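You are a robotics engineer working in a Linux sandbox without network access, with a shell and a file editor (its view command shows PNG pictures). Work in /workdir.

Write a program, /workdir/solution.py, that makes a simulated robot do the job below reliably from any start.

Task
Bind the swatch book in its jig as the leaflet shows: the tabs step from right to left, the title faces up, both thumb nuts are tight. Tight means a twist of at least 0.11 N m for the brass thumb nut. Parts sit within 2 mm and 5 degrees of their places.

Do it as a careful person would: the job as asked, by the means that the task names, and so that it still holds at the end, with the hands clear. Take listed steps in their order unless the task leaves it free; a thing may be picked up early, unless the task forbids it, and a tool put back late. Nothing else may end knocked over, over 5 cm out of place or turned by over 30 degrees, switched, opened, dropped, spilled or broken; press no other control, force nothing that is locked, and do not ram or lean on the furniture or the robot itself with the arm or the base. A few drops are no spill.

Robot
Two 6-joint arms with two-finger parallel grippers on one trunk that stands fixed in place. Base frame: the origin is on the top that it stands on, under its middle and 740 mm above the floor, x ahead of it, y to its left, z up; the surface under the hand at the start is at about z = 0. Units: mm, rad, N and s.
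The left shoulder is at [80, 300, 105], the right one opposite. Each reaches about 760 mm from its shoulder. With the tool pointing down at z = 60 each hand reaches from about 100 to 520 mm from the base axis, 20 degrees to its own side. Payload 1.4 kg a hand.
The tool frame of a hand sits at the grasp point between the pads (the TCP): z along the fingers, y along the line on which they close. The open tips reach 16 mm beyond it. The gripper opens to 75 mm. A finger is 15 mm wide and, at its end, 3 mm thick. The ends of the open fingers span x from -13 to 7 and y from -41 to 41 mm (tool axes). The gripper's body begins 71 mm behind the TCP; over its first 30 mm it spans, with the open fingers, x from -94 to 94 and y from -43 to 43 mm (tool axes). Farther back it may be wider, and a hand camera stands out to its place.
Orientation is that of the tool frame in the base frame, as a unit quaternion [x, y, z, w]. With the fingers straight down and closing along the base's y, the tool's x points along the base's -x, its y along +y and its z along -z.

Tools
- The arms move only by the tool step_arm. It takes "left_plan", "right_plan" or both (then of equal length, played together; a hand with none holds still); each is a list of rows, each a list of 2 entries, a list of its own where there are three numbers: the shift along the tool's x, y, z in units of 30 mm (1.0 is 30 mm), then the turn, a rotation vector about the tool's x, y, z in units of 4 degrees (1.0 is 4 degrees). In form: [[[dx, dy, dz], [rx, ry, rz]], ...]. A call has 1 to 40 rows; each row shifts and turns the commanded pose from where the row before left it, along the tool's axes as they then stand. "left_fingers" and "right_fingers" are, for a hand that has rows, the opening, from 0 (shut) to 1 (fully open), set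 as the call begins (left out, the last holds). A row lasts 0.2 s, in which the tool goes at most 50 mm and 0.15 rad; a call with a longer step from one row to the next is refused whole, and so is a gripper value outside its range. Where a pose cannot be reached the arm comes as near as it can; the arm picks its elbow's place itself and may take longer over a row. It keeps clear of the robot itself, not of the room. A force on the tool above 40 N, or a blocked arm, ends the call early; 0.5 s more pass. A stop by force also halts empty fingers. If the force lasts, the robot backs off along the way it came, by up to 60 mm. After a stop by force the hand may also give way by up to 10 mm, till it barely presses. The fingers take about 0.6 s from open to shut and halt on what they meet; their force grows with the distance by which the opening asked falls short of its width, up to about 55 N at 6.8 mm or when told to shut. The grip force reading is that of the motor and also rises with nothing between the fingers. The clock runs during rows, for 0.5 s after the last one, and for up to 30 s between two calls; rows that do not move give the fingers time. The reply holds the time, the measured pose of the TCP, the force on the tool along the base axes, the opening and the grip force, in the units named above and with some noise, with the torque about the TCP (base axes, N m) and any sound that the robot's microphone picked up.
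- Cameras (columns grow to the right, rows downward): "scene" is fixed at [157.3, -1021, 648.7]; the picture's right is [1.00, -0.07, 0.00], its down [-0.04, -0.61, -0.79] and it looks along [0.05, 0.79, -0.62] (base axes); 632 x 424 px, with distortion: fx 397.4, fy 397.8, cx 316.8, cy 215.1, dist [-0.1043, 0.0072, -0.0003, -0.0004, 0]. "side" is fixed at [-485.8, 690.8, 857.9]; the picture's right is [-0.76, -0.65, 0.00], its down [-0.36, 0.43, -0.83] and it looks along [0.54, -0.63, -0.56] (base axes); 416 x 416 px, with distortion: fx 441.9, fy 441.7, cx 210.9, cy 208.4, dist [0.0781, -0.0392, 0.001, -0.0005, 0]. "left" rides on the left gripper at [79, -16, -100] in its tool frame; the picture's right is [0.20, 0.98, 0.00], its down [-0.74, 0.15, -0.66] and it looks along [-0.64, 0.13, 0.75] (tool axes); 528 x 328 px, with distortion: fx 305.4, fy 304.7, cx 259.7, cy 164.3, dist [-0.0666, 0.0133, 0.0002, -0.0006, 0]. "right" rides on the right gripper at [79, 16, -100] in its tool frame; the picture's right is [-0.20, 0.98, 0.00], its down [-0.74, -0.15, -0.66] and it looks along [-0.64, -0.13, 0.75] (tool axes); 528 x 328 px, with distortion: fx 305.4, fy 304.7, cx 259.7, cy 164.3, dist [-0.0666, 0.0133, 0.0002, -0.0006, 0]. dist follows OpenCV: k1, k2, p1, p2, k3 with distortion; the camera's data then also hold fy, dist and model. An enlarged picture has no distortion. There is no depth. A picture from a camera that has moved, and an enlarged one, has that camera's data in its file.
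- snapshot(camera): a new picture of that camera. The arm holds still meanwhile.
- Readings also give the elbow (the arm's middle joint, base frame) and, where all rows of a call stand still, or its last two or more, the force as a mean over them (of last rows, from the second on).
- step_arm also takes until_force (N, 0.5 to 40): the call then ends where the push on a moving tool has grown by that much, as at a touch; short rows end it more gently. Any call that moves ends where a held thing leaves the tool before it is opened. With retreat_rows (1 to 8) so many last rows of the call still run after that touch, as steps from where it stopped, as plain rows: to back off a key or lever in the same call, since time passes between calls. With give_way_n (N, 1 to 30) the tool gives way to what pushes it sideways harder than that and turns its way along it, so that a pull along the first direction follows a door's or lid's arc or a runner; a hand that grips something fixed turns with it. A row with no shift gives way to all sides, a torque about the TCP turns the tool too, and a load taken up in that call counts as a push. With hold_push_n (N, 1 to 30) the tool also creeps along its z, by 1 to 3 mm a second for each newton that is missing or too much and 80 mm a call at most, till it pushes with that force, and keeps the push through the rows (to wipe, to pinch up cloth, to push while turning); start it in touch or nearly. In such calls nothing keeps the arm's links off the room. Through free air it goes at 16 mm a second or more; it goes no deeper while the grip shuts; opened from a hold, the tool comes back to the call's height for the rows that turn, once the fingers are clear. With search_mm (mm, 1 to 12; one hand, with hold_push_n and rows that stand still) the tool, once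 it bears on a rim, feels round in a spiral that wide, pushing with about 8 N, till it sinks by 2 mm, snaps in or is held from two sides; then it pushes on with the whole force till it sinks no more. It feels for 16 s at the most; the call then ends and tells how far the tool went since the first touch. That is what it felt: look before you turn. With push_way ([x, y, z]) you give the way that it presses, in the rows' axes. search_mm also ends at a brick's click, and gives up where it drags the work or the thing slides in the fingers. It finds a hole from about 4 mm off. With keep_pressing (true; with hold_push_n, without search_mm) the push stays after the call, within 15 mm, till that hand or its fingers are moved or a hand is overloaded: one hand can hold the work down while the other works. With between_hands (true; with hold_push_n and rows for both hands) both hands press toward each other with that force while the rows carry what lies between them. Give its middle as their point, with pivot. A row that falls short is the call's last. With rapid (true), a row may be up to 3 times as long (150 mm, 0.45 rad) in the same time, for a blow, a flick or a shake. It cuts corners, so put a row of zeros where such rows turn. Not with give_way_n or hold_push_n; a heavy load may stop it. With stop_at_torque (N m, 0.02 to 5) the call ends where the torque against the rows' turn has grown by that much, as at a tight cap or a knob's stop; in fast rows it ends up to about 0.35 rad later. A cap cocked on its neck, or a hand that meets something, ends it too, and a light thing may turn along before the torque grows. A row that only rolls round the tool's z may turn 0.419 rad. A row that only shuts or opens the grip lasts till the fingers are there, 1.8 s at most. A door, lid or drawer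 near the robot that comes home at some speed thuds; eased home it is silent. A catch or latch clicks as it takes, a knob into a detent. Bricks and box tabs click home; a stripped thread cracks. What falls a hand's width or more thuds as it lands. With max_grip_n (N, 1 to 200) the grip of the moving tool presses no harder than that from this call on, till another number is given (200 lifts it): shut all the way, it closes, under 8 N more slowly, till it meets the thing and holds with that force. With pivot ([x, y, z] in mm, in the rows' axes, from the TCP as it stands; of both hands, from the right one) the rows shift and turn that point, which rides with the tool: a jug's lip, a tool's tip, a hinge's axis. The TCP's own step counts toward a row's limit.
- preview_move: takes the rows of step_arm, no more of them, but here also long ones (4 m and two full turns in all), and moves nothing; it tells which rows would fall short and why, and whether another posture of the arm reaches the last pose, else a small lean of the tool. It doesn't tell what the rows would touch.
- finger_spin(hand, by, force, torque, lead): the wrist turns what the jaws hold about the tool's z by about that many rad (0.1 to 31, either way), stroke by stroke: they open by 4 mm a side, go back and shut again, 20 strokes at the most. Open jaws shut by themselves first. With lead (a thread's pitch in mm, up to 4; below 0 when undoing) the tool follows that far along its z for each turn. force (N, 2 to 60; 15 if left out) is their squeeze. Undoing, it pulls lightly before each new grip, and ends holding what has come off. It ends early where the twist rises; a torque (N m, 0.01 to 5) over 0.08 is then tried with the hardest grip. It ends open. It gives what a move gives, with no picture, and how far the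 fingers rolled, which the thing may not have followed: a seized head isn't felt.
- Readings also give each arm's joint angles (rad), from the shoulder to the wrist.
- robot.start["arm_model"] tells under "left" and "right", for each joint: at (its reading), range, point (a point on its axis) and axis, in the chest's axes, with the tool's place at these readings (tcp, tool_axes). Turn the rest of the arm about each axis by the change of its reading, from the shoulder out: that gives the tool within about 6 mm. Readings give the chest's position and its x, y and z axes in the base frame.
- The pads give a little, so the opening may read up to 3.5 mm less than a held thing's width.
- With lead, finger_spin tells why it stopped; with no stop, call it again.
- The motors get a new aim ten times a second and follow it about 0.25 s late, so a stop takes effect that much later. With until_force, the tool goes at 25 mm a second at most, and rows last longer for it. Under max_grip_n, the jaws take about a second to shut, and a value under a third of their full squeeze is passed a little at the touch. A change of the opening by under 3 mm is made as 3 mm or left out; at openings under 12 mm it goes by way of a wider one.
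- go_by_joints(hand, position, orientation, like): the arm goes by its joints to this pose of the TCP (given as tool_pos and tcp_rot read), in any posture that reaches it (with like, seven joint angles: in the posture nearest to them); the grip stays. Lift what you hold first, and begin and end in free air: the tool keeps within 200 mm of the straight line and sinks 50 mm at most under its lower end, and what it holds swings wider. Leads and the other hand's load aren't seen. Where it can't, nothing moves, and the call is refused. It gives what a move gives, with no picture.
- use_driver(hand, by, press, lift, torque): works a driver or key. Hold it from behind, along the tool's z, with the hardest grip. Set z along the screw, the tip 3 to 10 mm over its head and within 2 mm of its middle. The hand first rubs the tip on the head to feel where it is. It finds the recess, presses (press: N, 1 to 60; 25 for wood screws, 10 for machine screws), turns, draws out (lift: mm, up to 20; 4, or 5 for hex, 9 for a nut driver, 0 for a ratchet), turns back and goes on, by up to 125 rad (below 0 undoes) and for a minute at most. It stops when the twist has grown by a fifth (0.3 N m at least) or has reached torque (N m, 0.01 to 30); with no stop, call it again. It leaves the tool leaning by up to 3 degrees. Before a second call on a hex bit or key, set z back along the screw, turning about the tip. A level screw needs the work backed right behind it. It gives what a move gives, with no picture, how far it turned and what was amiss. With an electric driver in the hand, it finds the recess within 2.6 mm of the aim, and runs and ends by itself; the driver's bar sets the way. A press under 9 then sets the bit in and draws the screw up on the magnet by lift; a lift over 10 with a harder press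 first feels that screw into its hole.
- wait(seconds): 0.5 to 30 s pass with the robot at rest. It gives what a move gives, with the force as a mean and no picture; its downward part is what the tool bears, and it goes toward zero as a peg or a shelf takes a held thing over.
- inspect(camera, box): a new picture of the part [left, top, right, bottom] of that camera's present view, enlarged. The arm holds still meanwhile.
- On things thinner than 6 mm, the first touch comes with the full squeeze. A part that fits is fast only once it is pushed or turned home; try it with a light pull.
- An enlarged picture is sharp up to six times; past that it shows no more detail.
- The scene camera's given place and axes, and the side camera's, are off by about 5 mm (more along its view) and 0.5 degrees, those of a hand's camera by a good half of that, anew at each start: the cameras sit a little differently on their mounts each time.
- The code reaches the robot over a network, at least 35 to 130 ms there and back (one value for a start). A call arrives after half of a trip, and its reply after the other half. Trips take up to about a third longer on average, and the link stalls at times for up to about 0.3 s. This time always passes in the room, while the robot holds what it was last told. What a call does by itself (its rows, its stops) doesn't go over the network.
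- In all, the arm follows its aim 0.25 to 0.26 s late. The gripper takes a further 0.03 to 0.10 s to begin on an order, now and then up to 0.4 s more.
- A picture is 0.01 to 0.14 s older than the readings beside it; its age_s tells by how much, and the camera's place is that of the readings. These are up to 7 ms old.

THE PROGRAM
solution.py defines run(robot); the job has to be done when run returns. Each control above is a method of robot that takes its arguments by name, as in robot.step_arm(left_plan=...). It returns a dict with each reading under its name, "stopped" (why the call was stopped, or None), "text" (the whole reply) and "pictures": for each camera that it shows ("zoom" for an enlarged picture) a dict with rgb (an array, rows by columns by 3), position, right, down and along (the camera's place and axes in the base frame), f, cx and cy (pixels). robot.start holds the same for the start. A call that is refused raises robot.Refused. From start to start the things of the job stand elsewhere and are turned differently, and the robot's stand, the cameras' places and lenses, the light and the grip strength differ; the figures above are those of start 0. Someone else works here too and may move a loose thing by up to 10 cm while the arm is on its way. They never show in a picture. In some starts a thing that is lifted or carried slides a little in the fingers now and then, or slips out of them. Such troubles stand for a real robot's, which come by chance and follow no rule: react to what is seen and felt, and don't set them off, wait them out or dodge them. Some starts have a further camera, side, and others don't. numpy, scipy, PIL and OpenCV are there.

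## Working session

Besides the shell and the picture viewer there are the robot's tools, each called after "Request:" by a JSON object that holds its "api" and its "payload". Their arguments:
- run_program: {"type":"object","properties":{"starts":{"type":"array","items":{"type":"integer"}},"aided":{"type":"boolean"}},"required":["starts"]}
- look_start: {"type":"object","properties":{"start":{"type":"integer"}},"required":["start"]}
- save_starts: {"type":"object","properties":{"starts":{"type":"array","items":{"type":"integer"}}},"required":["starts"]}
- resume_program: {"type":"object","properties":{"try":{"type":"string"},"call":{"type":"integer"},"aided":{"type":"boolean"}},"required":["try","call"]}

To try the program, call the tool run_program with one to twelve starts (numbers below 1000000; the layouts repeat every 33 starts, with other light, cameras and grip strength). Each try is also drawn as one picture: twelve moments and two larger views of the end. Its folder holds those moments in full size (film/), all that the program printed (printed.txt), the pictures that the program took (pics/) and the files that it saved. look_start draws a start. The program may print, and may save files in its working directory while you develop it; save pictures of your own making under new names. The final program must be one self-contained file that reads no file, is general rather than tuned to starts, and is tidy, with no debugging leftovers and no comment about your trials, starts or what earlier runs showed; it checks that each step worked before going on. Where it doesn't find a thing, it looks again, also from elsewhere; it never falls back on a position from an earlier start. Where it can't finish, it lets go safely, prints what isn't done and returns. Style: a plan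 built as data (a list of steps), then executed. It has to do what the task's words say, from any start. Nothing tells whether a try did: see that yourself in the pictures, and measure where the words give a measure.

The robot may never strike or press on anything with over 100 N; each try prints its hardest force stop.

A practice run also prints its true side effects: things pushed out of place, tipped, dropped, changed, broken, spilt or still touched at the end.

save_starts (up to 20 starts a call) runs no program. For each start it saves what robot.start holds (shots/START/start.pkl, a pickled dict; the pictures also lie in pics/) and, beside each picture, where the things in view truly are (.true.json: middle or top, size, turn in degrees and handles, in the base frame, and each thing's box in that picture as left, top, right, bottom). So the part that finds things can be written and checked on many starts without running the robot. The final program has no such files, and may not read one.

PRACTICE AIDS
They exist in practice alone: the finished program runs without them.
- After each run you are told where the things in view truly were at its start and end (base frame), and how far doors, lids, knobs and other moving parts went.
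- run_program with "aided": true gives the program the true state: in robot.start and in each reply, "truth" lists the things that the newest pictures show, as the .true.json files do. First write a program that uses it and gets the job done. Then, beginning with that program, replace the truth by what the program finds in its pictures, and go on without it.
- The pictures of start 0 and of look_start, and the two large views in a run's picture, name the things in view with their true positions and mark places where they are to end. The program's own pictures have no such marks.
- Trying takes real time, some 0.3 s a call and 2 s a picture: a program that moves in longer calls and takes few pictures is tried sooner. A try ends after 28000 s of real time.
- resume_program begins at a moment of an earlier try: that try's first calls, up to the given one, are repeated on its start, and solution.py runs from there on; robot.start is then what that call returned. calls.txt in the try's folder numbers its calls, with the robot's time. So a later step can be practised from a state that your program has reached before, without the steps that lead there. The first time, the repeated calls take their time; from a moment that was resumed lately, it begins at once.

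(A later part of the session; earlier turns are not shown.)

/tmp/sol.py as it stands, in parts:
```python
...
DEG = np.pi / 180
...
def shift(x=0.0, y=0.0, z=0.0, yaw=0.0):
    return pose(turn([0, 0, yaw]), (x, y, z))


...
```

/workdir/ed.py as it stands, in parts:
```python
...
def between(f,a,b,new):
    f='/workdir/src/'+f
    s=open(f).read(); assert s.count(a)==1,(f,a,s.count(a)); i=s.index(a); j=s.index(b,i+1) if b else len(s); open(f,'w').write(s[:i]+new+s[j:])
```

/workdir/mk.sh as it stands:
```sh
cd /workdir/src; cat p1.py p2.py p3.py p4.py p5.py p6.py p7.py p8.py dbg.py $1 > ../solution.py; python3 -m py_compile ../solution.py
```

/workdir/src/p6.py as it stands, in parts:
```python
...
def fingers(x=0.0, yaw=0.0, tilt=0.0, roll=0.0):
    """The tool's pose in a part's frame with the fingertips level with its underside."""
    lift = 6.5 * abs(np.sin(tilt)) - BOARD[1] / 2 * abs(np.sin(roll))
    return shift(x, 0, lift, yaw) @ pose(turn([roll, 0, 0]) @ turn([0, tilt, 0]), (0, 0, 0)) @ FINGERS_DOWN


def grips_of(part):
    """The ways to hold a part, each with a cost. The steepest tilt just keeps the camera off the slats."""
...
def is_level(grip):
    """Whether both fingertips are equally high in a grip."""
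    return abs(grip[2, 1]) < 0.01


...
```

```bash
cd /workdir; for s in 251 317 218 284; do echo == $s; n=$(grep -n "CK first washer" runs/052_start$s/log.txt | head -1 | cut -d: -f1); sed -n "$n,\$p" runs/052_start$s/log.txt | grep -v " round " | awk '/route/{p=0} /route.*tilt4[37]/{p=1} p{print}' | head -32 | cut -c1-190; done
```

```text
== 251
135 route second washer [ 698.98 -426.99   11.93   -0.01    0.      0.66] right x0 yaw0 tilt47 roll0 [ 376. -364.    0.] t 998.9
135   track second washer [ 0.74  0.62  7.33 -0.38 -0.8  -0.03] 1.00 60 s5 sd [10.59 10.31  4.46] [0.72 0.44 0.34] 3 True
136   track second washer [ 0.98  6.49 -3.86 -0.13  0.35 -3.72] 1.00 60 s30 sd [1.06 1.43 1.59] [0.77 0.42 0.19] 3 True
137   track second washer [ 0.24  0.64 -0.6  -0.05  0.   -0.96] 1.00 60 s2 sd [0.91 0.82 0.82] [0.77 0.42 0.22] 1 True
138   track second washer [ 0.24  0.34 -0.32 -0.09  0.   -0.31] 1.00 60 s1 sd [0.88 0.8  0.8 ] [0.75 0.41 0.19] 1 True
139   track second washer [ 0.22  0.09 -0.12 -0.06 -0.04 -1.79] 1.00 60 s1 sd [0.85 0.83 0.84] [0.75 0.45 0.23] 1 True
140      sink 8.28 [0.34 1.82 9.25] 0.97 [-1.0, -0.5, 1.9]
140      sink 3.7 [0.16 1.81 0.09] 0 [-2.9, 0.0, 1.3]
140   down [-0.34  1.69 -1.24] [-2.9, 0.0, 1.3] [ 699.07 -422.4    12.  ]
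140   gap 0.0
140 TROUBLE second washer 0 the fingers missed the second washer
140 CK trouble call 552 t 1027.9
140 CK second washer call 554 t 1033.0
140 route second washer [ 699.07 -422.4    12.     -0.02   -0.02   -6.87] right x0 yaw0 tilt47 roll0 [ 376. -364.    0.] t 1033.0
140   track second washer [-5.1   4.7   3.87  0.04 -0.01 -3.  ] 0.62 37 s11 sd [2.26 2.38 3.29] [0.87 0.26 0.45] 4 False
141 TROUBLE second washer 1 the second washer is not where it was
141 CK trouble call 559 t 1036.2
141 CK second washer call 561 t 1040.2
141 SURVEY [('jig', [357, -175, 0, -44]), ('black ', [362, -172, 11, -44]), ('purple', [361, -171, 13, -44]), ('blue b', [362, -171, 16, -45]), ('teal b', [361, -172, 20, -45]), ('green ', [
141 TROUBLE second washer 2 the second washer is not to be seen
141 CK trouble call 628 t 1152.7
141 CK second washer call 630 t 1157.6
141 SURVEY [('jig', [357, -175, 0, -44]), ('black ', [362, -172, 11, -44]), ('purple', [361, -171, 13, -44]), ('blue b', [362, -171, 16, -45]), ('teal b', [361, -172, 20, -45]), ('green ', [
141 TROUBLE second washer 3 the second washer is not to be seen
141 CK trouble call 710 t 1291.7
141 CK second washer call 710 t 1291.7
141 SURVEY [('jig', [357, -175, 0, -44]), ('black ', [362, -172, 11, -44]), ('purple', [361, -171, 13, -44]), ('blue b', [362, -171, 16, -45]), ('teal b', [361, -172, 20, -45]), ('green ', [
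141 TROUBLE second washer 4 the second washer is not to be seen
141 CK trouble call 784 t 1413.6
141 CK second washer call 786 t 1418.5
141 SURVEY [('jig', [357, -175, 0, -44]), ('black ', [362, -172, 11, -44]), ('purple', [361, -171, 13, -44]), ('blue b', [362, -171, 16, -45]), ('teal b', [361, -172, 20, -45]), ('green ', [
141 TROUBLE second washer 5 the second washer is not to be seen
== 317
124 route first washer [ 707.74 -405.61   11.99    0.01    0.01    2.62] right x0 yaw0 tilt47 roll0 [ 360. -364.    0.] t 902.8
124   track first washer [-6.24 -9.27  6.22 -0.27 -0.68 -9.  ] 1.00 60 s8 sd [4.22 6.29 4.73] [1.44 1.48 1.11] 4 True
125   track first washer [ 0.28  9.34 -5.32 -0.12  0.41  1.48] 1.00 60 s40 sd [1.81 2.18 2.14] [0.76 0.32 0.22] 3 True
126   track first washer [ 0.27  0.68 -0.74 -0.04  0.01 -0.77] 1.00 60 s2 sd [0.87 0.91 0.97] [0.62 0.29 0.2 ] 1 True
127   track first washer [-0.02  0.24 -0.17 -0.05 -0.02  0.09] 1.00 60 s0 sd [0.72 0.78 0.84] [0.55 0.28 0.16] 1 True
128   track first washer [ 0.06  0.15 -0.08 -0.02 -0.02 -0.03] 1.00 60 s0 sd [0.64 0.72 0.76] [0.51 0.26 0.14] 1 True
129      sink 4.54 [-0.76  0.12  4.92] 0.38 [0.6, -1.2, 2.6]
129      sink 1.97 [0.35 0.05 1.7 ] 0.12 [0.6, -0.5, 3.1]
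129      sink 0.0 [0.82 0.09 0.92] 1.04 [-2.0, -0.8, 2.4]
129      sink 0.0 [-0.83  0.25 -1.94] 0 [-0.1, -0.8, 2.1]
129   down [ 1.27 -0.14  0.02] [-0.1, -0.8, 2.1] [ 702.44 -407.91   12.  ]
129   gap 19.6
129   hold [-1.96 -0.3   0.79  1.9   0.11 -0.  ] 1.00 41 19.6
129 TEXT right ['stopped in row 2 (right hand): the held thing left the tool; the commanded pose is now the measured one'] [-0.14  1.03  0.73  0.66  1.83  0.18] [-0.27 -0.34  2.71 -0.    1.5
129 TROUBLE first washer 0 the right arm was stopped: stopped in row 2 (right hand): the held thing left the tool; the commanded pose is now the measured one
129 CK trouble call 509 t 936.5
129 CK first washer call 512 t 941.0
129 route first washer [ 715.9  -403.74   12.     -0.01   -0.     -3.11] right x0 yaw0 tilt47 roll0 [ 360. -364.    0.] t 950.4
129   track first washer [ 8.89 -1.81 -3.45  0.05 -0.32  3.06] 1.00 60 s5 sd [5.52 4.53 5.4 ] [0.76 0.47 0.39] 1 True
130 TROUBLE first washer 1 the right arm cannot reach that far
130 CK trouble call 521 t 957.2
130 CK first washer call 523 t 962.2
130 TROUBLE first washer 2 no arm can bring the first washer to the jig
130 CK trouble call 524 t 962.2
130 CK first washer call 526 t 965.9
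130 SURVEY [('jig', [354, -170, 0, -44]), ('black ', [358, -166, 11, -44]), ('purple', [358, -166, 13, -44]), ('blue b', [358, -167, 17, -44]), ('teal b', [358, -166, 20, -44]), ('green ', [
130 route first washer [ 716.03 -399.95   11.97   -0.     -0.     -9.53] right x0 yaw0 tilt47 roll0 [ 360. -364.    0.] t 1079.2
130   track first washer [ 9.26  1.34 -5.46 -0.01 -0.14  4.16] 1.00 49 s5 sd [5.86 6.82 6.14] [0.89 0.4  0.51] 2 True
131 TROUBLE first washer 3 the right arm cannot reach that far
131 CK trouble call 600 t 1087.5
131 CK first washer call 602 t 1091.5
131 TROUBLE first washer 4 no arm can bring the first washer to the jig
== 218
130 route first washer [ 707.97 -419.88   11.98   -0.      0.      0.8 ] right x0 yaw0 tilt47 roll0 [ 376. -364.    0.] t 888.9
130   track first washer [ 6.41  9.12  6.82  0.12 -0.45 -0.96] 0.40 24 s5 sd [4.22 6.27 4.73] [2.87 1.43 1.35] 4 False
131 TROUBLE first washer 0 the first washer is not where it was
131 CK trouble call 483 t 894.2
131 CK first washer call 485 t 900.8
131 route first washer [ 692.56 -423.7    11.98   -0.02   -0.01   -0.1 ] right x0 yaw0 tilt47 roll0 [ 376. -364.    0.] t 900.8
131   track first washer [ 1.6   8.81 -4.37 -0.01  0.29 -7.75] 1.00 57 s14 sd [2.37 2.67 3.57] [1.94 0.73 1.11] 3 True
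132   track first washer [ 5.82  2.09 -5.89 -0.13  0.35  7.85] 1.00 60 s28 sd [1.97 1.42 1.62] [0.77 0.42 0.25] 3 True
133   track first washer [ 0.09  0.49 -0.24 -0.05  0.04  0.11] 1.00 60 s0 sd [0.96 1.06 1.12] [0.66 0.39 0.17] 1 True
134      sink 2.84 [-1.38 -0.52  2.93] 0.09 [-2.3, 0.0, 1.9]
134      sink 0.43 [ 0.8  -0.46  0.6 ] 0.26 [1.5, -0.3, 2.7]
134      sink 0.0 [-0.17 -0.48 -2.21] 0 [3.4, -1.5, 2.6]
134   down [ 0.84 -0.5   0.87] [3.4, -1.5, 2.6] [ 699.84 -415.12   11.97]
134   gap 20.9
134   hold [ 0.15  0.03 -0.43 -0.35  0.03 -0.  ] 1.00 43 20.9
134      sink 25.56 [ 1.43  0.31 27.4 ] 1.84 [-0.4, 1.6, 4.1]
134      sink 21.4 [-0.09 -1.06 20.78] 1.22 [0.5, 2.4, 3.8]
134      sink 14.78 [-0.15 -0.96 14.28] 0.72 [0.4, 1.6, 3.4]
134      sink 8.28 [ 5.36 -2.02 13.84] 6.28 [1.4, 0.7, 5.1]
134      sink 7.84 [ 7.82 -1.52 13.53] 11.97 [-0.3, 1.6, 6.9]
134   set [-6.56  0.05  4.78] [-0.3, 1.6, 6.9]
== 284
128 route second washer [ 700.35 -422.88   11.99   -0.     -0.01    0.28] right x0 yaw0 tilt47 roll0 [ 376. -364.    0.] t 947.0
128   track second washer [-3.36 -2.12  9.5  -0.46 -0.96  0.19] 1.00 60 s7 sd [10.77 10.13  4.54] [0.66 0.48 0.35] 3 True
129   track second washer [ 1.13  7.2  -4.99 -0.1   0.41  5.53] 1.00 60 s33 sd [1.13 1.6  1.77] [0.81 0.66 0.28] 3 True
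130   track second washer [ 1.   -0.08 -0.77 -0.08  0.06 -1.85] 1.00 60 s3 sd [0.91 0.99 0.89] [0.61 0.48 0.18] 1 True
131   track second washer [ 0.3  -0.14 -0.37 -0.07  0.03 -0.6 ] 1.00 60 s1 sd [0.71 0.81 0.78] [0.52 0.4  0.16] 1 True
132      sink 3.89 [-0.58  0.3   2.22] 0 [-0.7, -0.7, 2.2]
132      sink 0.0 [-1.36  0.06 -4.43] 0 [-5.2, 0.3, 1.5]
132   down [ 3.36 -0.56  1.43] [-5.2, 0.3, 1.5] [ 696.69 -423.4    12.  ]
132   gap 20.5
132   hold [-0.09 -0.02 -0.22 -0.06  0.57  0.  ] 1.00 39 20.5
132      sink 24.6 [ 1.12  0.09 26.06] 1.46 [-0.4, 1.4, 3.0]
132      sink 20.06 [-0.11  0.18 19.37] 0.78 [-0.2, 1.3, 3.1]
132      sink 13.37 [ 2.06 -0.21 16.39] 3.79 [0.6, 2.0, 3.5]
132      sink 10.39 [ 6.99 -2.29 15.87] 9.28 [-0.6, 2.4, 5.6]
132   set [-7.84 -0.86  2.62] [-0.6, 2.4, 5.6]
```

```bash
cd /workdir; sed -n 1,110p src/p2.py; cat lays.py | head -40
```

```text
# ---------------------------------------------------------------- shapes

BOARD = np.array([150.0, 44.0, 3.0])
HOLES = np.array([[-40.0, 10.0, 0.0], [40.0, 10.0, 0.0]])
HOLE_RADIUS = 3.25
TAB_WIDTH, TAB_DEPTH, TAB_PITCH = 16.0, 12.0, 16.75
WASHER = np.array([22.0, 22.0, 4.0])
NUT = np.array([20.0, 20.0, 12.0])
KNURL = (2.4, 10.8)
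POSTS = np.array([[-40.0, 16.0, 51.5], [40.0, 16.0, 51.5]])
POST_TOP = POSTS[0, 2]
BACK_COVER_TOP = 10.5
SLAT_TOP = 12.0
FINGER_END = 16.0


def layer(count):
    """The seat, in the jig's frame, of a board that has so many others between it and the back cover."""
    return shift(0, POSTS[0, 1] - HOLES[0, 1], BACK_COVER_TOP + count * BOARD[2])


def line(start, end, count, trim=0.06):
    """Points on an edge, each with the edge's direction there."""
    start, end = np.array(start, float), np.array(end, float)
    along = np.linspace(trim, 1 - trim, count)[:, None]
    return np.c_[start + along * (end - start), np.tile(unit(end - start), (count, 1))]


def arc(centre, radius, count, middle=0.0, span=2 * np.pi):
    angle = middle + span * ((np.arange(count) + 0.5) / count - 0.5)
    cos, sin, zero = np.cos(angle), np.sin(angle), np.zeros(count)
    return np.c_[np.array(centre, float) + radius * np.c_[cos, sin, zero], -sin, cos, zero]


def rim(low, high, eye, step):
    """The outline of a flat box: the top edge of each side, or its bottom edge where the eye sees that side."""
    corners = np.array([(low[0], low[1]), (high[0], low[1]), (high[0], high[1]), (low[0], high[1])], float)
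    edges = []
    for start, end in zip(corners, np.roll(corners, -1, 0)):
        way = end - start
        z = low[2] if (eye[:2] - start) @ (way[1], -way[0]) > 0 else high[2]
        length = np.linalg.norm(way)
        edges.append(line((*start, z), (*end, z), max(2, int(length / step)), 2.5 / length))
    return np.vstack(edges)


def tab_box(tab):
    return (tab - TAB_WIDTH / 2, -BOARD[1] / 2 - TAB_DEPTH, 0), (tab + TAB_WIDTH / 2, -BOARD[1] / 2, BOARD[2])


def plain_outline(eye):
    """What all boards have in common."""
    return np.vstack([rim(BOARD * (-0.5, -0.5, 0), BOARD * (0.5, 0.5, 1), eye, 4)]
                     + [arc(hole + (0, 0, BOARD[2]), HOLE_RADIUS, 16) for hole in HOLES])


def board_outline(tab):
    """A board with its tab at that x, or with None the front cover and its title."""
    def outline(eye):
        if tab is None:
            body = rim(BOARD * (-0.5, -0.5, 0), BOARD * (0.5, 0.5, 1), eye, 4)
            body = body[(body[:, 1] > -21.9) | (np.abs(body[:, 0]) > 58)]
            mark = rim((-55.4, -20.85, BOARD[2]), (55.4, -2.6, BOARD[2]), eye, 3)
        else:
            body = plain_outline(eye)
            body = body[(body[:, 1] > -21.9) | (np.abs(body[:, 0] - tab) > TAB_WIDTH / 2 + 1.5)]
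            mark = rim(*tab_box(tab), eye, 3)
            mark = mark[mark[:, 1] < -22.1]
        return np.vstack([body, mark])
    return outline


def washer_outline(eye):
    return np.vstack([arc((0, 0, WASHER[2]), 11.13, 40), arc((0, 0, WASHER[2]), 2.9, 20)])


def nut_outline(eye):
    """The nut's silhouette, anticlockwise through the middle of its knurl."""
    facing = np.arctan2(eye[1], eye[0])
    flank = 10.05 * unit(np.cross((0, 0, 1), eye))
    low, high = np.outer(KNURL, (0, 0, 1))
    return np.vstack([arc(low, 9.72, 36, facing, 2.8), line(low + flank, high + flank, 6, 0.15),
                      arc(high, 9.72, 36, facing + np.pi, 2.8), line(high - flank, low - flank, 6, 0.15)])


def posts_outline(eye, low=45.0):
    """The silhouettes of the posts from that height up."""
    edges = []
    for foot in POSTS * (1, 1, 0):
        away = foot - eye
        flank = 2.5 * unit(np.cross((0, 0, 1), away))
        edges += [arc(foot + (0, 0, 49.6), 2.5, 16, np.arctan2(away[1], away[0]), 3)]
        edges += [line(foot + side + (0, 0, low), foot + side + (0, 0, 49.4), int(19.5 - low / 4)) for side in (flank, -flank)]
    return np.vstack(edges)


def back_cover_outline(eye):
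    return np.vstack([rim((-75, -28, 8), (75, 28, BACK_COVER_TOP), eye, 4), posts_outline(eye, 12)])


def jig_outline(eye):
    """The jig's base and corner blocks, and the posts."""
    edges = [rim((-95, -45, 8), (95, 45, 8), eye, 5), posts_outline(eye, 12)]
    for end in (-1, 1):
        block = rim((75.5, -24, 10.6), (87.6, 24, 10.6), eye, 3)
        edges.append(block[block[:, 0] > 75.6] * (end, 1, 1, end, 1, 1))
        block = rim((40, 28.5, 10.6), (70, 40.5, 10.6), eye, 3)
        edges += [block[block[:, 1] > 28.6] * (end, side, 1, end, side, 1) for side in (-1, 1)]
    edges = np.vstack(edges)
    return edges[edges[:, 2] < 49]
import json,glob,numpy as np,pickle
def layout(s):
    out=[]
    for f in sorted(glob.glob(f'/workdir/shots/{s}/pics/*.true.json')):
        for t in json.load(open(f))['things']:
            if not any(o['name']==t['name'] and np.hypot(*(np.array(o['centre'][:2])-t['centre'][:2]))<5 for o in out): out.append(t)
    return out
if __name__=='__main__':
    order='back black green white blue orange red purple yellow teal brown silver brass'.split()
    for s in range(33):
        L=layout(s); d=pickle.load(open(f'/workdir/shots/{s}/start.pkl','rb'))
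        print(s,' '.join(f"{k[:3]}"+''.join("(%d,%d,%d)"%(*t['centre'][:2],t['yaw']) if k in('back','green','red') else "(%d,%d)"%tuple(t['centre'][:2]) for t in L if t['name'].startswith(k)) for k in order if k not in ('black','purple','blue','teal')), d['arm_model']['right']['point'][0][:2] if d['arm_model']['right']['point'][0][:2]!=[60,-300] else '')
```

```bash
cd /workdir; ls runs/052_start251 | tail -20; ls runs/052_start251/pics | wc -l; sed -n 535,556p runs/052_start251/calls.txt | cut -c1-200; ls runs/052_start251/pics | tail -5; cat mont.py
```

```text
k129.pkl
k130.pkl
k131.pkl
k132.pkl
k133.pkl
k134.pkl
log.txt
pics
printed.txt
solution.py
start.pkl
sv1.pkl
sv2.pkl
sv3.pkl
sv4.pkl
sv5.pkl
sv6.pkl
sv7.pkl
sv8.pkl
sv9.pkl
938
535 998.9 s step_arm
536 998.9 s inspect
537 1000.0 s go_by_joints
538 1004.3 s step_arm
539 1004.4 s inspect
540 1008.6 s step_arm
541 1008.6 s inspect
542 1014.7 s step_arm
543 1014.8 s inspect
544 1017.8 s step_arm
545 1017.8 s inspect
546 1021.0 s step_arm
547 1021.1 s inspect
548 1022.9 s step_arm
549 1024.6 s step_arm
550 1026.4 s step_arm
551 1027.9 s step_arm
552 1027.9 s snapshot
553 1031.5 s step_arm
554 1033.0 s step_arm
555 1034.1 s go_by_joints
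556 1036.2 s step_arm
995_right.png
997_right.json
997_right.png
999_right.json
999_right.png
import sys, cv2, numpy as np
def mont(files, cols, out, scale=1.0):
    ims=[cv2.imread(f) if isinstance(f,str) else f for f in files]
    ims=[cv2.resize(i,None,fx=scale,fy=scale,interpolation=cv2.INTER_AREA if scale<1 else cv2.INTER_CUBIC) if scale!=1 else i for i in ims]
    h=max(i.shape[0] for i in ims); w=max(i.shape[1] for i in ims)
    rows=(len(ims)+cols-1)//cols
    M=np.zeros((rows*h,cols*w,3),np.uint8)
    for k,i in enumerate(ims):
        M[(k//cols)*h:(k//cols)*h+i.shape[0],(k%cols)*w:(k%cols)*w+i.shape[1]]=i
    cv2.imwrite(out,M)
if __name__=='__main__':
    mont(sys.argv[4:],int(sys.argv[2]),sys.argv[1],float(sys.argv[3]))
```

```bash
cd /workdir; cat src/p5.py
```

```text
# ---------------------------------------------------------------- the survey

def surveying(bearing, hand):
    """A posture in which the camera looks straight down from high up, clear of the fingers to one side."""
    return np.array([bearing, -0.1, 1.62, 1.45, 1.57 + 0.7 * hand, -1.57 * hand])


LOOKOUTS = {side: [surveying(bearing, 1) for bearing in np.arange(first, 1.5, 0.2)] + [surveying(0.5, -1), surveying(0.15, -1)]
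            for side, first in (('right', -1.0), ('left', -0.2))}
OTHER_LOOKOUTS = np.array([(0, 0, 0, 0, 0, 0), (-0.07, 0.15, -0.25, 0, 0, 0), (-0.13, -0.15, 0.1, 0, 0, 0)])
TUCKED = np.array([0.0, 1.55, 1.45, 1.57, 0.0])
PARKED = np.array([-0.8, 0.0, 1.65, 1.45, 1.57, 0.0])
REACH = 700


def around(step, count=1):
    grid = step * np.arange(-count, count + 1)
    return [shift(x, y) for x in grid for y in grid]


class Workplace:
    """The arms, the things, and what is known of their places."""

    def __init__(self, robot, parts):
        self.robot, self.parts = robot, parts
        self.arms = [Arm(robot, side) for side in ('right', 'left')]
        self.jig = Thing('jig', 'fixture', (230, 90, 8), jig_outline)
        self.top = Thing('top of the stack', 'fixture', BOARD, back_cover_outline)
        self.posts = Thing('posts', 'fixture', BOARD, posts_outline)
        self.things = [self.jig] + parts
        self.map = Map(self.arms, self.things + [self.posts, self.top])
        self.rests = []
        self.bare = np.zeros(TABLE.shape[:2], bool)
        self.extent = [arm.chain.foot for arm in self.arms]
        self.surveys = 0

    def raise_arm(self, arm, posture, **options):
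        """Take an arm up from the table to a posture."""
        path = [posture]
        if arm.tool[2, 3] < 170:
            path = [arm.overhead(arm.tool, 110), np.r_[arm.q[0], TUCKED], posture]
        arm.go(path, **options)

    def park(self, arm):
        if not arm.parked:
            self.raise_arm(arm, PARKED)
            arm.parked = True

    def engage(self, arm):
        """Clear the way for one arm."""
        for other in self.arms:
            if other is not arm:
                self.park(other)

    def look_from(self, arm, posture):
        self.engage(arm)
        self.raise_arm(arm, posture, gap=0)

    def survey(self):
        """Look over the table from above, each time from other places, and put all loose things on the map."""
        change = OTHER_LOOKOUTS[self.surveys % len(OTHER_LOOKOUTS)]
        self.surveys += 1
        for part in self.parts:
            if part.loose:
                part.place = None
        views = []
        for arm in self.arms:
            for posture in LOOKOUTS[arm.side]:
                self.look_from(arm, posture + change)
                views.append(arm.look())
                self.sight_oblongs(views[-1])
        for view in views:
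            if any(thing.place is None and not thing.round for thing in self.things):
                self.sight_oblongs(view)
        self.bare = np.any([bare_table(view) for view in views], 0)
        pickle.dump([(v.arm.side, v.q, v.image.astype(np.uint8), v.hidden) for v in views], open('sv%d.pkl' % self.surveys, 'wb'))  # DEBUG
        for kind in ('nut', 'washer'):
            self.sight_rounds(views, [part for part in self.parts if part.kind == kind])
        dbg('SURVEY', [(t.name[:6], None if t.place is None else np.round(offset(t.place) * D6)[[0, 1, 2, 5]].astype(int).tolist()) for t in self.things])  # DEBUG
        if self.jig.place is not None and not self.rests:
            self.outline_rests()
        self.extent += [corner for thing in self.things + self.rests if thing.place is not None for corner in thing.corners]

    def outline_rests(self):
        """The slats hardly stand out from the table, so a rest is taken to be the oblong around the parts on it.

        Its x runs along the boards and its y along the slats.
        """
        lying = [part for part in self.parts if part.support and part.place is not None]
        for side in (-1, 1):
            group = [part for part in lying if side * (inv(self.jig.place) @ part.place)[0, 3] > 0]
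            headings = np.exp([2j * yaw_of(part.place) for part in group if not part.round])
            if len(headings):
                frame = shift(yaw=np.arctan2(np.median(headings.imag), np.median(headings.real)) / 2)
                corners = np.vstack([part.corners for part in group]) @ frame[:2, :2]
                self.rests.append(Thing('rest', 'fixture', (*np.ptp(corners, axis=0) + 30, SLAT_TOP)))
                self.rests[-1].place = frame @ shift(*(corners.min(0) + corners.max(0)) / 2)

    def search(self, part):
        """Look for a part from above, first where it went missing."""
        def distance(lookout):
            arm, posture = lookout
            return apart(arm.tool_at(posture) @ arm.mount, part.missed_at)

        lookouts = [(arm, posture + change) for arm in self.arms for posture in LOOKOUTS[arm.side] for change in OTHER_LOOKOUTS]
        for arm, posture in sorted(lookouts, key=distance)[:4]:
            self.look_from(arm, posture)
            if self.sight_part(arm.look(), part):
                return

    def sight_part(self, view, part):
        if part.round:
            self.sight_rounds([view], [other for other in self.parts if other.kind == part.kind])
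        else:
            self.sight_oblongs(view)
        return part.place is not None

    def free_spots(self, part):
        """Poses on the bare table, amid the work, in which a part and the fingers have room; and a cost for each."""
        bare = self.bare.copy()
        for other in self.things + self.rests:
            if other.place is not None and other is not part:
                bare &= ~other.covers(TABLE, 6)
        space = 2 * cv2.distanceTransform(np.pad(bare, 1).astype(np.uint8), cv2.DIST_L2, 5)[1:-1, 1:-1]
        hull = cv2.convexHull(np.array(self.extent, np.float32))
        spots = np.array([shift(x, y, 0, yaw) for x, y, _ in TABLE[::8, ::8][space[::8, ::8] > 44]
                          if cv2.pointPolygonTest(hull, (x, y), True) > 40
                          for yaw in ([0] if part.round else np.arange(0, 360, 15) * DEG)]).reshape(-1, 4, 4)
        room = np.full(len(spots), 70.0)
        for along in [0] if part.round else (-48, -24, 0, 24, 48):
            cells = np.round(((spots @ (along, 0, 0, 1))[:, :2] - TABLE[0, 0, :2]) / 2).astype(int)
            room = np.minimum(room, space[tuple(np.clip(cells, 0, np.array(bare.shape) - 1).T)])
        return spots[room > 44], (70 - room[room > 44]) / 8

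    def guess(self, view, place, outline, reaches, start=None):
        """Fit an outline about a place where nothing is on the map yet."""
        return fit_outline(view, inv(view.camera) @ place, outline, reaches,
                           self.map.doubt(view, place) + variances(*ANYWHERE), start)

    def sight(self, view, thing, seen):
        """Correct the map by a thing's pose in the camera's frame, or put the thing there."""
        place = view.camera @ seen
        if min(np.linalg.norm(place[:2, 3] - arm.chain.foot) for arm in self.arms) > REACH:
            return False
        fit = None if thing.place is None else self.map.measure(view, thing, (2, 1), [inv(thing.place) @ place])
        if fit is None or fit.share < 0.7 or surprise(fit) > 40:
            place = levelled(place, thing.support)
            check = self.guess(view, place, thing.outline, (2, 1), seen)
            if check.share < 0.75 or not (thing.loose or thing.place is None):
                return False
            self.map.put(thing, place, ANYWHERE if thing.loose else (40, 40, 0.1, 0.001, 0.001, 0.2))
            fit = self.map.measure(view, thing, (2, 1), [inv(place) @ view.camera @ check.place])
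        self.map.learn(view, thing, fit)
        return True

    def sight_oblongs(self, view):
        """Find the jig and the loose boards that a view shows, and tell which."""
        boards = [part for part in self.parts if part.kind == 'board']
        seen = []
        for width, height, outline, least in ((56, 0, self.jig.outline, 150), (BOARD[1], SLAT_TOP, plain_outline, 80)):
            for places in oblong_guesses(view, width):
                if any(thing.covers(places[0][:3, 3]) for thing in seen):
                    continue
                fit = max((self.guess(view, shift(z=height) @ place, outline, (8, 4, 2, 1)) for place in places),
                          key=lambda fit: fit.count)
                if fit.share > 0.78 and fit.count > least:
                    thing = recognise(view, fit.place, boards) if outline is plain_outline else self.jig
                    if thing and (thing.loose or thing is self.jig) and self.sight(view, thing, fit.place):
                        seen.append(thing)
        return seen

    def sight_rounds(self, views, parts):
        """Find those of the washers, or of the nuts, that have no place; an enlarged picture confirms each."""
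        def is_known(view, place):
            point = view.pixels(place[:3, 3])
            return any(np.linalg.norm(view.pixels(part.place[:3, 3]) - point) < 16 * view.focal[0] / view.camera[2, 3]
                       for part in parts if part.place is not None)

        if all(part.place is not None for part in parts):
            return
        kind, outline = parts[0].kind, parts[0].outline
        fits = [(view, self.guess(view, place, outline, (3, 1.5))) for view in views for place in round_guesses(view, kind)]
        for view, fit in sorted(fits, key=lambda pair: -pair[1].share * pair[1].count):
            wanted = next((part for part in parts if part.place is None), None)
            place = levelled(view.camera @ fit.place)
            if wanted and fit.share > 0.78 and not is_known(view, place):
                if np.abs(view.arm.q - view.q).max() > 0.01 or view.arm.parked:
                    self.look_from(view.arm, view.q)
                close = view.arm.zoom(place[:3, 3], 80)
                fit = max((self.guess(close, place @ start, outline, (3, 1.5, 1)) for start in around(4)),
                          key=lambda fit: fit.count)
                dbg('round', wanted.name, place[:3, 3], fit.share, fit.count, (close.camera @ fit.place)[:3, 3], gleams(close, fit.place))  # DEBUG
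                centre = (close.camera @ fit.place)[:3, 3]
                on_book = self.jig.place is not None and self.jig.covers(centre)
                is_real = kind == 'washer' or gleams(close, fit.place)
                if fit.share > 0.75 and is_real and -25 < centre[2] < (75 if on_book else wanted.support + 30):
                    self.sight(close, wanted, fit.place)

    def track(self, view, thing, reach, least):
        """Look for a thing ever farther from where the map has it, up to so many mm; if it is there, correct the map."""
        fits = []
        for step, count in ((1.5, 1), (2.5, 2), (4, 3), (6, 3)):
            fits.append(self.map.measure(view, thing, (step, max(step / 2, 1), 0.8), around(step, count)))
            if fits[-1].share > 0.9 and fits[-1].count > 15 or step * (count + 1) >= reach:
                break
        fit = max(fits, key=merit)
        good = fit.share > least and fit.count > 15
        dbg('  track', thing.name, fit.change * D6, '%.2f' % fit.share, fit.count, 's%.0f' % surprise(fit), 'sd', np.sqrt(np.diag(fit.prior))[:3], np.sqrt(np.diag(fit.spread))[:3], len(fits), good and surprise(fit) < 40)  # DEBUG
        pic(thing.name, view, [(fit.place, thing.outline, G_ if good else R_)], keep=not thing.loose and (inv(view.camera) @ thing.place, fit))  # DEBUG
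        if good and surprise(fit) > 40:
            return thing.loose and fit.share > 0.85 and self.sight(view, thing, fit.place)
        if good:
            self.map.learn(view, thing, fit)
        return good
```

```bash
cd /workdir; ls runs/052_start251/pics | grep -E "^0?5(4[0-9]|5[0-9])_.*png"; ls runs/052_start317/pics | grep -E "^0?(49[0-9]|50[0-9]|51[0-9])_.*png"; ls runs/052_start251/*.jpg | tail -5
```

```text
543_right.png
547_right.png
550_right.png
553_zoom.png
555_zoom.png
557_zoom.png
559_zoom.png
493_right.png
499_right.png
503_right.png
505_right.png
507_right.png
509_right.png
516_right.png
518_right.png
519_zoom.png
runs/052_start251/d136_secondwasher.jpg
runs/052_start251/d137_secondwasher.jpg
runs/052_start251/d138_secondwasher.jpg
runs/052_start251/d139_secondwasher.jpg
runs/052_start251/d140_secondwasher.jpg
```

```bash
cd /workdir; ls runs/052_start251/pics | grep png | sort -n | awk -F_ '$1>=553 && $1<=580' | tr '\n' ' '; echo; ls runs/052_start317/pics | grep png | sort -n | awk -F_ '$1>=518 && $1<=550' | tr '\n' ' '
```

```text
553_zoom.png 555_zoom.png 557_zoom.png 559_zoom.png 566_zoom.png 567_right.png 568_zoom.png 570_zoom.png 571_right.png 577_zoom.png 578_right.png 
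518_right.png 519_zoom.png 520_zoom.png 522_zoom.png 524_right.png 531_right.png 535_right.png 539_right.png 542_zoom.png 544_zoom.png 546_zoom.png 548_zoom.png 550_zoom.png 
```

```bash
cd /workdir; python3 - <<'E'
import glob,os,json,re
for s in (251,317):
    fs=sorted(glob.glob(f'runs/052_start{s}/pics/*_scene.png'),key=lambda f:int(os.path.basename(f).split('_')[0]))
    print(s,[os.path.basename(f) for f in fs])
E
grep -n "snapshot" runs/052_start251/calls.txt | awk '{print $1}' | tail -150 | head -3; grep TROUBLE runs/052_start251/log.txt | cut -c1-100| head;  grep TROUBLE runs/052_start317/log.txt | cut -c1-100 | head
```

```text
251 ['000_scene.png', '606_scene.png', '613_scene.png', '684_scene.png', '768_scene.png', '843_scene.png', '913_scene.png', '992_scene.png', '1065_scene.png', '1138_scene.png', '1216_scene.png']
317 ['000_scene.png', '560_scene.png', '572_scene.png', '575_scene.png', '653_scene.png', '656_scene.png', '678_scene.png', '681_scene.png', '699_scene.png', '702_scene.png', '733_scene.png']
798:798
800:800
802:802
140 TROUBLE second washer 0 the fingers missed the second washer
141 TROUBLE second washer 1 the second washer is not where it was
141 TROUBLE second washer 2 the second washer is not to be seen
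141 TROUBLE second washer 3 the second washer is not to be seen
141 TROUBLE second washer 4 the second washer is not to be seen
141 TROUBLE second washer 5 the second washer is not to be seen
141 TROUBLE second washer 6 the second washer is not to be seen
141 TROUBLE second washer 7 the second washer is not to be seen
141 TROUBLE second washer 8 the second washer is not to be seen
141 TROUBLE second washer 9 the second washer is not to be seen
129 TROUBLE first washer 0 the right arm was stopped: stopped in row 2 (right hand): the held thing 
130 TROUBLE first washer 1 the right arm cannot reach that far
130 TROUBLE first washer 2 no arm can bring the first washer to the jig
131 TROUBLE first washer 3 the right arm cannot reach that far
131 TROUBLE first washer 4 no arm can bring the first washer to the jig
137 TROUBLE first washer 5 the fingers do not get down beside the first washer
137 TROUBLE first washer 6 no arm can bring the first washer to the jig
140 TROUBLE first washer 7 the fingers do not get down beside the first washer
140 TROUBLE first washer 8 no arm can bring the first washer to the jig
146 TROUBLE first washer 9 the fingers missed the first washer
```

```bash
cd /workdir; a=$(ls runs/052_start251/pics | grep png | sort -n | awk -F_ '$1>=596 && $1<=612' | grep -v scene| sed 's#^#runs/052_start251/pics/#'); b=$(ls runs/052_start317/pics | grep png | sort -n | awk -F_ '$1>=548 && $1<=570' | grep -v scene| sed 's#^#runs/052_start317/pics/#'); echo $a; echo $b; python3 mont.py v/m.png 3 0.8 $a $b; python3 -c "
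import cv2; print(cv2.imread('/workdir/v/m.png').shape)"
```

```text
runs/052_start251/pics/596_zoom.png runs/052_start251/pics/598_zoom.png runs/052_start251/pics/600_zoom.png runs/052_start251/pics/611_zoom.png runs/052_start251/pics/612_right.png
runs/052_start317/pics/548_zoom.png runs/052_start317/pics/550_zoom.png runs/052_start317/pics/558_zoom.png runs/052_start317/pics/565_right.png runs/052_start317/pics/567_right.png runs/052_start317/pics/568_zoom.png
(1048, 1266, 3)
```

View /workdir/v/m.png

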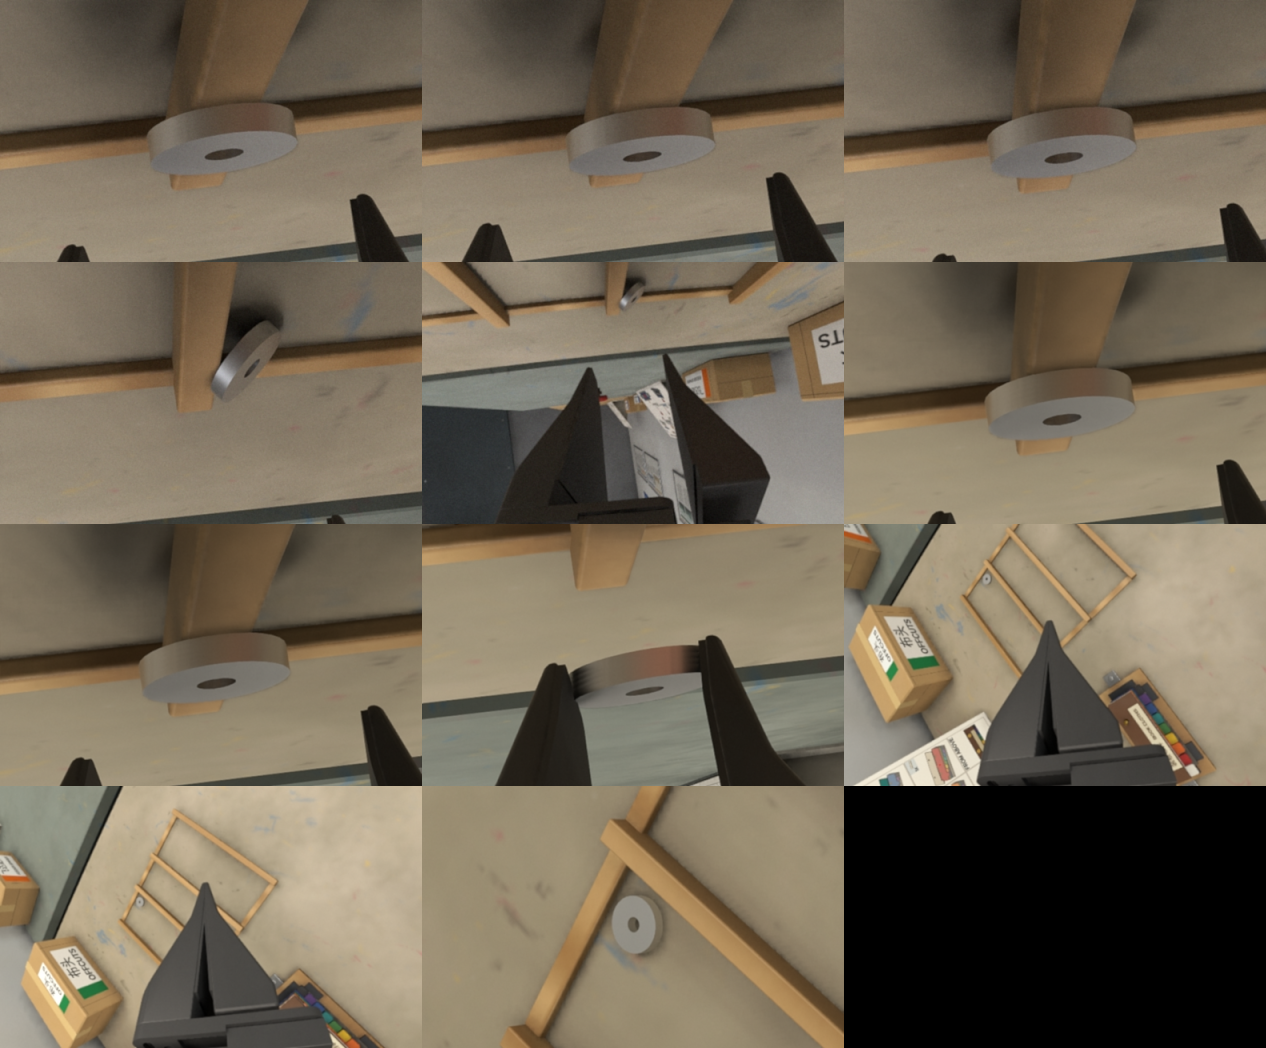

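```bash
cd /workdir; cp -r src src_bak11; cat > fix18.py <<'E'
from ed import *
between('src/p6.py','def grips_of(part):','def is_level(grip):','''def grips_of(part):
    """The ways to hold a part, each with a cost. The steepest tilt just keeps the camera off the slats.

    Tilted fingers touch with one corner, which has to reach the middle of a round part.
    """
    tilts = np.array([-16, -8, 0, 8, 16, 24, 33, 43] + [47] * part.round) * DEG
    if part.round:
        sites = [(0, yaw, 0, 2 * abs(yaw)) for yaw in (0, -0.75, 0.75)]
    else:
        sites = [(x, yaw, roll, abs(x * np.cos(yaw) - 14) / 30 + (x / 45) ** 2 + 30 * abs(roll))
                 for x in (-67, -42, -25, -13, 13, 25, 42, 67) if part.tab is None or abs(x - part.tab) > 22
                 for yaw in (0, np.pi) for roll in ((0, -0.23, 0.23) if abs(x) in (25, 67) else (0,))]
    return [(shift(z=-2 * abs(inward)) @ fingers(x - 6 * inward, yaw, tilt, roll), cost + 6 * abs(tilt) + 12 * tilt ** 2)
            for x, yaw, roll, cost in sites for tilt, inward in zip(tilts, part.round * tilts * np.abs(tilts))]


''')
E
cat ed.py; python3 fix18.py; sed -n 18,45p src/p6.py; R=1 python3 plantest.py 20 31 2>&1 | tail -40 | cut -c1-200
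```

```text
def sub(f,a,b,n=1):
    f='/workdir/src/'+f
    s=open(f).read(); assert s.count(a)==n,(f,a,s.count(a)); open(f,'w').write(s.replace(a,b))
def between(f,a,b,new):
    f='/workdir/src/'+f
    s=open(f).read(); assert s.count(a)==1,(f,a,s.count(a)); i=s.index(a); j=s.index(b,i+1) if b else len(s); open(f,'w').write(s[:i]+new+s[j:])
    lift = 6.5 * abs(np.sin(tilt)) - BOARD[1] / 2 * abs(np.sin(roll))
    return shift(x, 0, lift, yaw) @ pose(turn([roll, 0, 0]) @ turn([0, tilt, 0]), (0, 0, 0)) @ FINGERS_DOWN


def grips_of(part):
    """The ways to hold a part, each with a cost. The steepest tilt just keeps the camera off the slats."""
    tilts = np.array([-16, -8, 0, 8, 16, 24, 33, 43] + [47] * part.round) * DEG
    if part.round:
        sites = [(0, yaw, 0, 2 * abs(yaw)) for yaw in (0, -0.75, 0.75)]
    else:
        sites = [(x, yaw, roll, abs(x * np.cos(yaw) - 14) / 30 + (x / 45) ** 2 + 30 * abs(roll))
                 for x in (-67, -42, -25, -13, 13, 25, 42, 67) if part.tab is None or abs(x - part.tab) > 22
                 for yaw in (0, np.pi) for roll in ((0, -0.23, 0.23) if abs(x) in (25, 67) else (0,))]
    return [(fingers(x, yaw, tilt, roll), cost + 6 * abs(tilt) + 12 * tilt ** 2) for x, yaw, roll, cost in sites for tilt in tilts]


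def is_level(grip):
    """Whether both fingertips are equally high in a grip."""
    return abs(grip[2, 1]) < 0.01


def is_plain(grip):
    """Whether a grip is steady and central enough to bring a part on the posts with."""
    return abs(carry(grip, (0, 0, FINGER_END))[0]) < 34 and abs(grip[2, 1]) < 0.12 and abs(grip[2, 0]) < 0.48


def stance(arm, part, places):
    """A part's poses as an arm is to take them: a round part counts as facing the arm's foot."""
20 -181 fir:R sec:Rt43R fir:R[-1.8 0.1] sec:R[-1.8 0.1] 1s
31 -220 fir:Ry43 sec:Ry-43 fir:Ry-43[-1.8 0.2] sec:Ry-43[0.3 1.2] 1sTraceback (most recent call last):
  File "/workdir/fix18.py", line 2, in <module>
    between('src/p6.py','def grips_of(part):','def is_level(grip):','''def grips_of(part):
    ~~~~~~~^^^^^^^^^^^^^^^^^^^^^^^^^^^^^^^^^^^^^^^^^^^^^^^^^^^^^^^^^^^^^^^^^^^^^^^^^^^^^^^
        """The ways to hold a part, each with a cost. The steepest tilt just keeps the camera off the slats.
        ^^^^^^^^^^^^^^^^^^^^^^^^^^^^^^^^^^^^^^^^^^^^^^^^^^^^^^^^^^^^^^^^^^^^^^^^^^^^^^^^^^^^^^^^^^^^^^^^^^^^
    ...<13 lines>...
    
    
    ''')
    ^^^^
  File "/workdir/ed.py", line 6, in between
    s=open(f).read(); assert s.count(a)==1,(f,a,s.count(a)); i=s.index(a); j=s.index(b,i+1) if b else len(s); open(f,'w').write(s[:i]+new+s[j:])
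      ~~~~^^^
FileNotFoundError: [Errno 2] No such file or directory: '/workdir/src/src/p6.py'
```

```bash
cd /workdir; cat runs/04[0-9]_*/log.txt runs/052_*/log.txt 2>/dev/null | grep -E "route (first|second) (washer|nut)" | sed -E 's/.*(washer|nut).*(tilt-?[0-9]+).*/\1 \2/' | sort | uniq -c
```

```text
     72 nut tilt-0
      4 nut tilt-1
      4 nut tilt0
      5 nut tilt1
      1 nut tilt16
      2 nut tilt2
      1 nut tilt22
      5 nut tilt24
      2 nut tilt43
      1 nut tilt48
     19 nut tilt8
      1 nut tilt9
     41 washer tilt-0
      2 washer tilt16
      1 washer tilt24
      1 washer tilt43
     12 washer tilt47
     17 washer tilt8
```

```bash
cd /workdir; cat > fix18.py <<'E'
from ed import *
between('p6.py','def grips_of(part):','def is_level(grip):','''def grips_of(part):
    """The ways to hold a part, each with a cost. The steepest tilt just keeps the camera off the slats.

    Tilted fingers touch with one corner only, which has to reach the middle of a round part.
    """
    tilts = [(tilt, 6 * abs(tilt) + 12 * tilt ** 2) for tilt in np.array([-16, -8, 0, 8, 16, 24, 33, 43] + [47] * part.round) * DEG]
    if part.round:
        return [(shift(z=-2 * tilt ** 2, yaw=yaw) @ fingers(-6 * tilt * abs(tilt), 0, tilt), cost + 2 * abs(yaw))
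                for yaw in (0, -0.75, 0.75) for tilt, cost in tilts]
    return [(fingers(x, yaw, tilt, roll), cost + abs(x * np.cos(yaw) - 14) / 30 + (x / 45) ** 2 + 30 * abs(roll))
            for x in (-67, -42, -25, -13, 13, 25, 42, 67) if part.tab is None or abs(x - part.tab) > 22
            for yaw in (0, np.pi) for roll in ((0, -0.23, 0.23) if abs(x) in (25, 67) else (0,)) for tilt, cost in tilts]


''')
E
R=1 python3 plantest.py $(seq 0 32) > v/plan_before.txt 2>&1; python3 fix18.py; grep -n "def shift" -A4 src/p1.py; R=1 python3 plantest.py $(seq 0 32) > v/plan_after.txt 2>&1; diff <(sed 's/ [0-9]*s$//' v/plan_before.txt) <(sed 's/ [0-9]*s$//' v/plan_after.txt); cat plantest.py | head -20; cat v/plan_after.txt
```

```text
32:def shift(x=0.0, y=0.0, z=0.0, yaw=0.0):
33-    return pose(turn([0, 0, yaw]), (x, y, z))
34-
35-
36-def nudge(six):
import pickle,numpy as np,sys,os,time,shutil
shutil.copy('/workdir/solution.py','/tmp/sol.py')
sys.path[:0]=['/tmp','/workdir']; os.chdir('/tmp')
from sol import *
from lays import layout
class R: pass
for s in map(int,sys.argv[1:]):
    r=R(); r.start=pickle.load(open(f'/workdir/shots/{s}/start.pkl','rb')); plan=make_plan(); W=Binder(r,[p.part for p in plan]); L=layout(s)
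    for p in W.parts:
        key={'washer':'silver','nut':'brass'}.get(p.kind,'brown' if p.tab is None else p.name.split()[0])
        c=[t for t in L if t['name'].startswith(key)]
        if c:
            t=c[-1 if p.name.startswith('second') else 0]; p.place=shift(*t['centre'][:2],p.support,t['yaw']*DEG)
    N={p.name.split()[0]:p.place for p in W.parts[:10]}
    rests=[N['black']@shift(-85,0),N['red']@shift(85,92)]
    y=(rests[0][1,3]+rests[1][1,3])/2; y=min((-220,-170,-120,-70,-20,30),key=lambda v:abs(v-y))
    W.jig.place={20:shift(342,-181,0,-np.pi/4),31:shift(164,-220,0,-np.pi/2)}.get(s,shift(264,y,0,-np.pi/2))
    W.bare[:]=True
    for P in rests: W.bare&=~(np.abs(carry(inv(P),TABLE)[...,:2])<(150,130)).all(-1)
    for x,y0,a,b in ((60,300,38,102),(60,-300,38,102),(0,0,45,45)): W.bare&=~(np.abs(TABLE[...,:2]-(x,y0))<(a,b)).all(-1)
0 -220 fir:Rt8 sec:R fir:Rt16R[-1.7 0.1] sec:Rt8[-1.8 0.2] 1s
1 -20 fir:R sec:R fir:R[-1.8 0.1] sec:R[-1.8 0.1] 1s
2 -20 fir:L sec:R fir:R[-1.8 0.1] sec:R[-1.8 0.1] 1s
3 30 fir:L sec:R fir:L[-1.8 0.1] sec:R[-1.8 0.1] 1s
4 -220 fir:R sec:Rt8 fir:Rt8[-1.7 0.1] sec:R[-1.8 0.2] 1s
5 -220 fir:R sec:R fir:R[-1.7 0.1] sec:R[-1.8 0.2] 1s
6 -220 fir:R sec:R fir:R[-1.8 0.1] sec:R[-1.8 0.2] 1s
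7 -220 fir:R sec:R fir:R[-1.7 0.1] sec:R[-1.8 0.2] 1s
8 -220 fir:R sec:R fir:R[-1.7 0.1] sec:R[-1.8 0.2] 1s
9 -70 fir:Lt8 sec:R fir:R[-1.8 0.1] sec:R[-1.8 0.1] 1s
10 -220 fir:R sec:R fir:R[-1.7 0.1] sec:R[-1.8 0.2] 1s
11 -120 fir:Lt8 sec:R fir:Lt16>[-1.8 0.1] sec:R[-1.8 0.1] 1s
12 30 fir:L sec:R fir:L[-1.8 0.1] sec:R[-1.8 0.1] 1s
13 -20 fir:L sec:R fir:R[-1.8 0.1] sec:R[-1.8 0.1] 1s
14 -220 fir:R sec:R fir:R[-1.7 0.1] sec:R[-1.8 0.2] 1s
15 -170 fir:R sec:R fir:R[-1.8 0.1] sec:R[-1.8 0.2] 1s
16 -220 fir:Rt8 sec:R fir:R[-1.7 0.1] sec:R[-1.8 0.2] 1s
17 -220 fir:R sec:R fir:R[-1.7 0.1] sec:R[-1.8 0.2] 1s
18 -220 fir:R sec:R fir:R[-1.7 0.1] sec:R[-1.8 0.2] 1s
19 -220 fir:Rt8 sec:R fir:R[-1.7 0.1] sec:R[-1.8 0.2] 1s
20 -181 fir:R sec:Rt43R fir:R[-1.8 0.1] sec:R[-1.8 0.1] 1s
21 -20 fir:L sec:R fir:R[-1.8 0.1] sec:Rt8[-1.8 0.1] 1s
22 -220 fir:Rt8 sec:R fir:R[-1.7 0.1] sec:R[-1.8 0.2] 1s
23 -220 fir:R sec:R fir:R[-1.7 0.1] sec:R[-1.8 0.2] 1s
24 30 fir:L sec:R fir:Lt8[-1.8 0.1] sec:R[-1.8 0.1] 1s
25 -220 fir:Rt8 sec:R fir:R[-1.7 0.1] sec:R[-1.8 0.2] 1s
26 -220 fir:Rt8 sec:R fir:Rt8[-1.7 0.1] sec:R[-1.8 0.2] 1s
27 30 fir:L sec:R fir:Lt24L[-1.8 0.1] sec:Lt24R[-1.8 0.1] 1s
28 -20 fir:L sec:R fir:Lt8[-1.8 0.1] sec:Rt8[-1.8 0.1] 1s
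29 -120 fir:Lt8 sec:R fir:Rt16R[-1.8 0.1] sec:R[-1.8 0.1] 1s
30 -220 fir:Rt8 sec:R fir:R[-1.7 0.1] sec:R[-1.8 0.2] 1s
31 -220 fir:Ry43 sec:Ry-43 fir:Ry-43[-1.8 0.2] sec:Ry-43[0.3 1.2] 1s
32 -220 fir:R sec:R fir:R[-1.7 0.1] sec:R[-1.8 0.2] 1s
```

```bash
cd /workdir; sh mk.sh e0.py; R=1 python3 plantest.py $(seq 0 32) > v/plan_after.txt 2>&1; diff <(sed 's/ [0-9]*s$//' v/plan_before.txt) <(sed 's/ [0-9]*s$//' v/plan_after.txt); grep -c "one corner only" solution.py
```

```text
1
```

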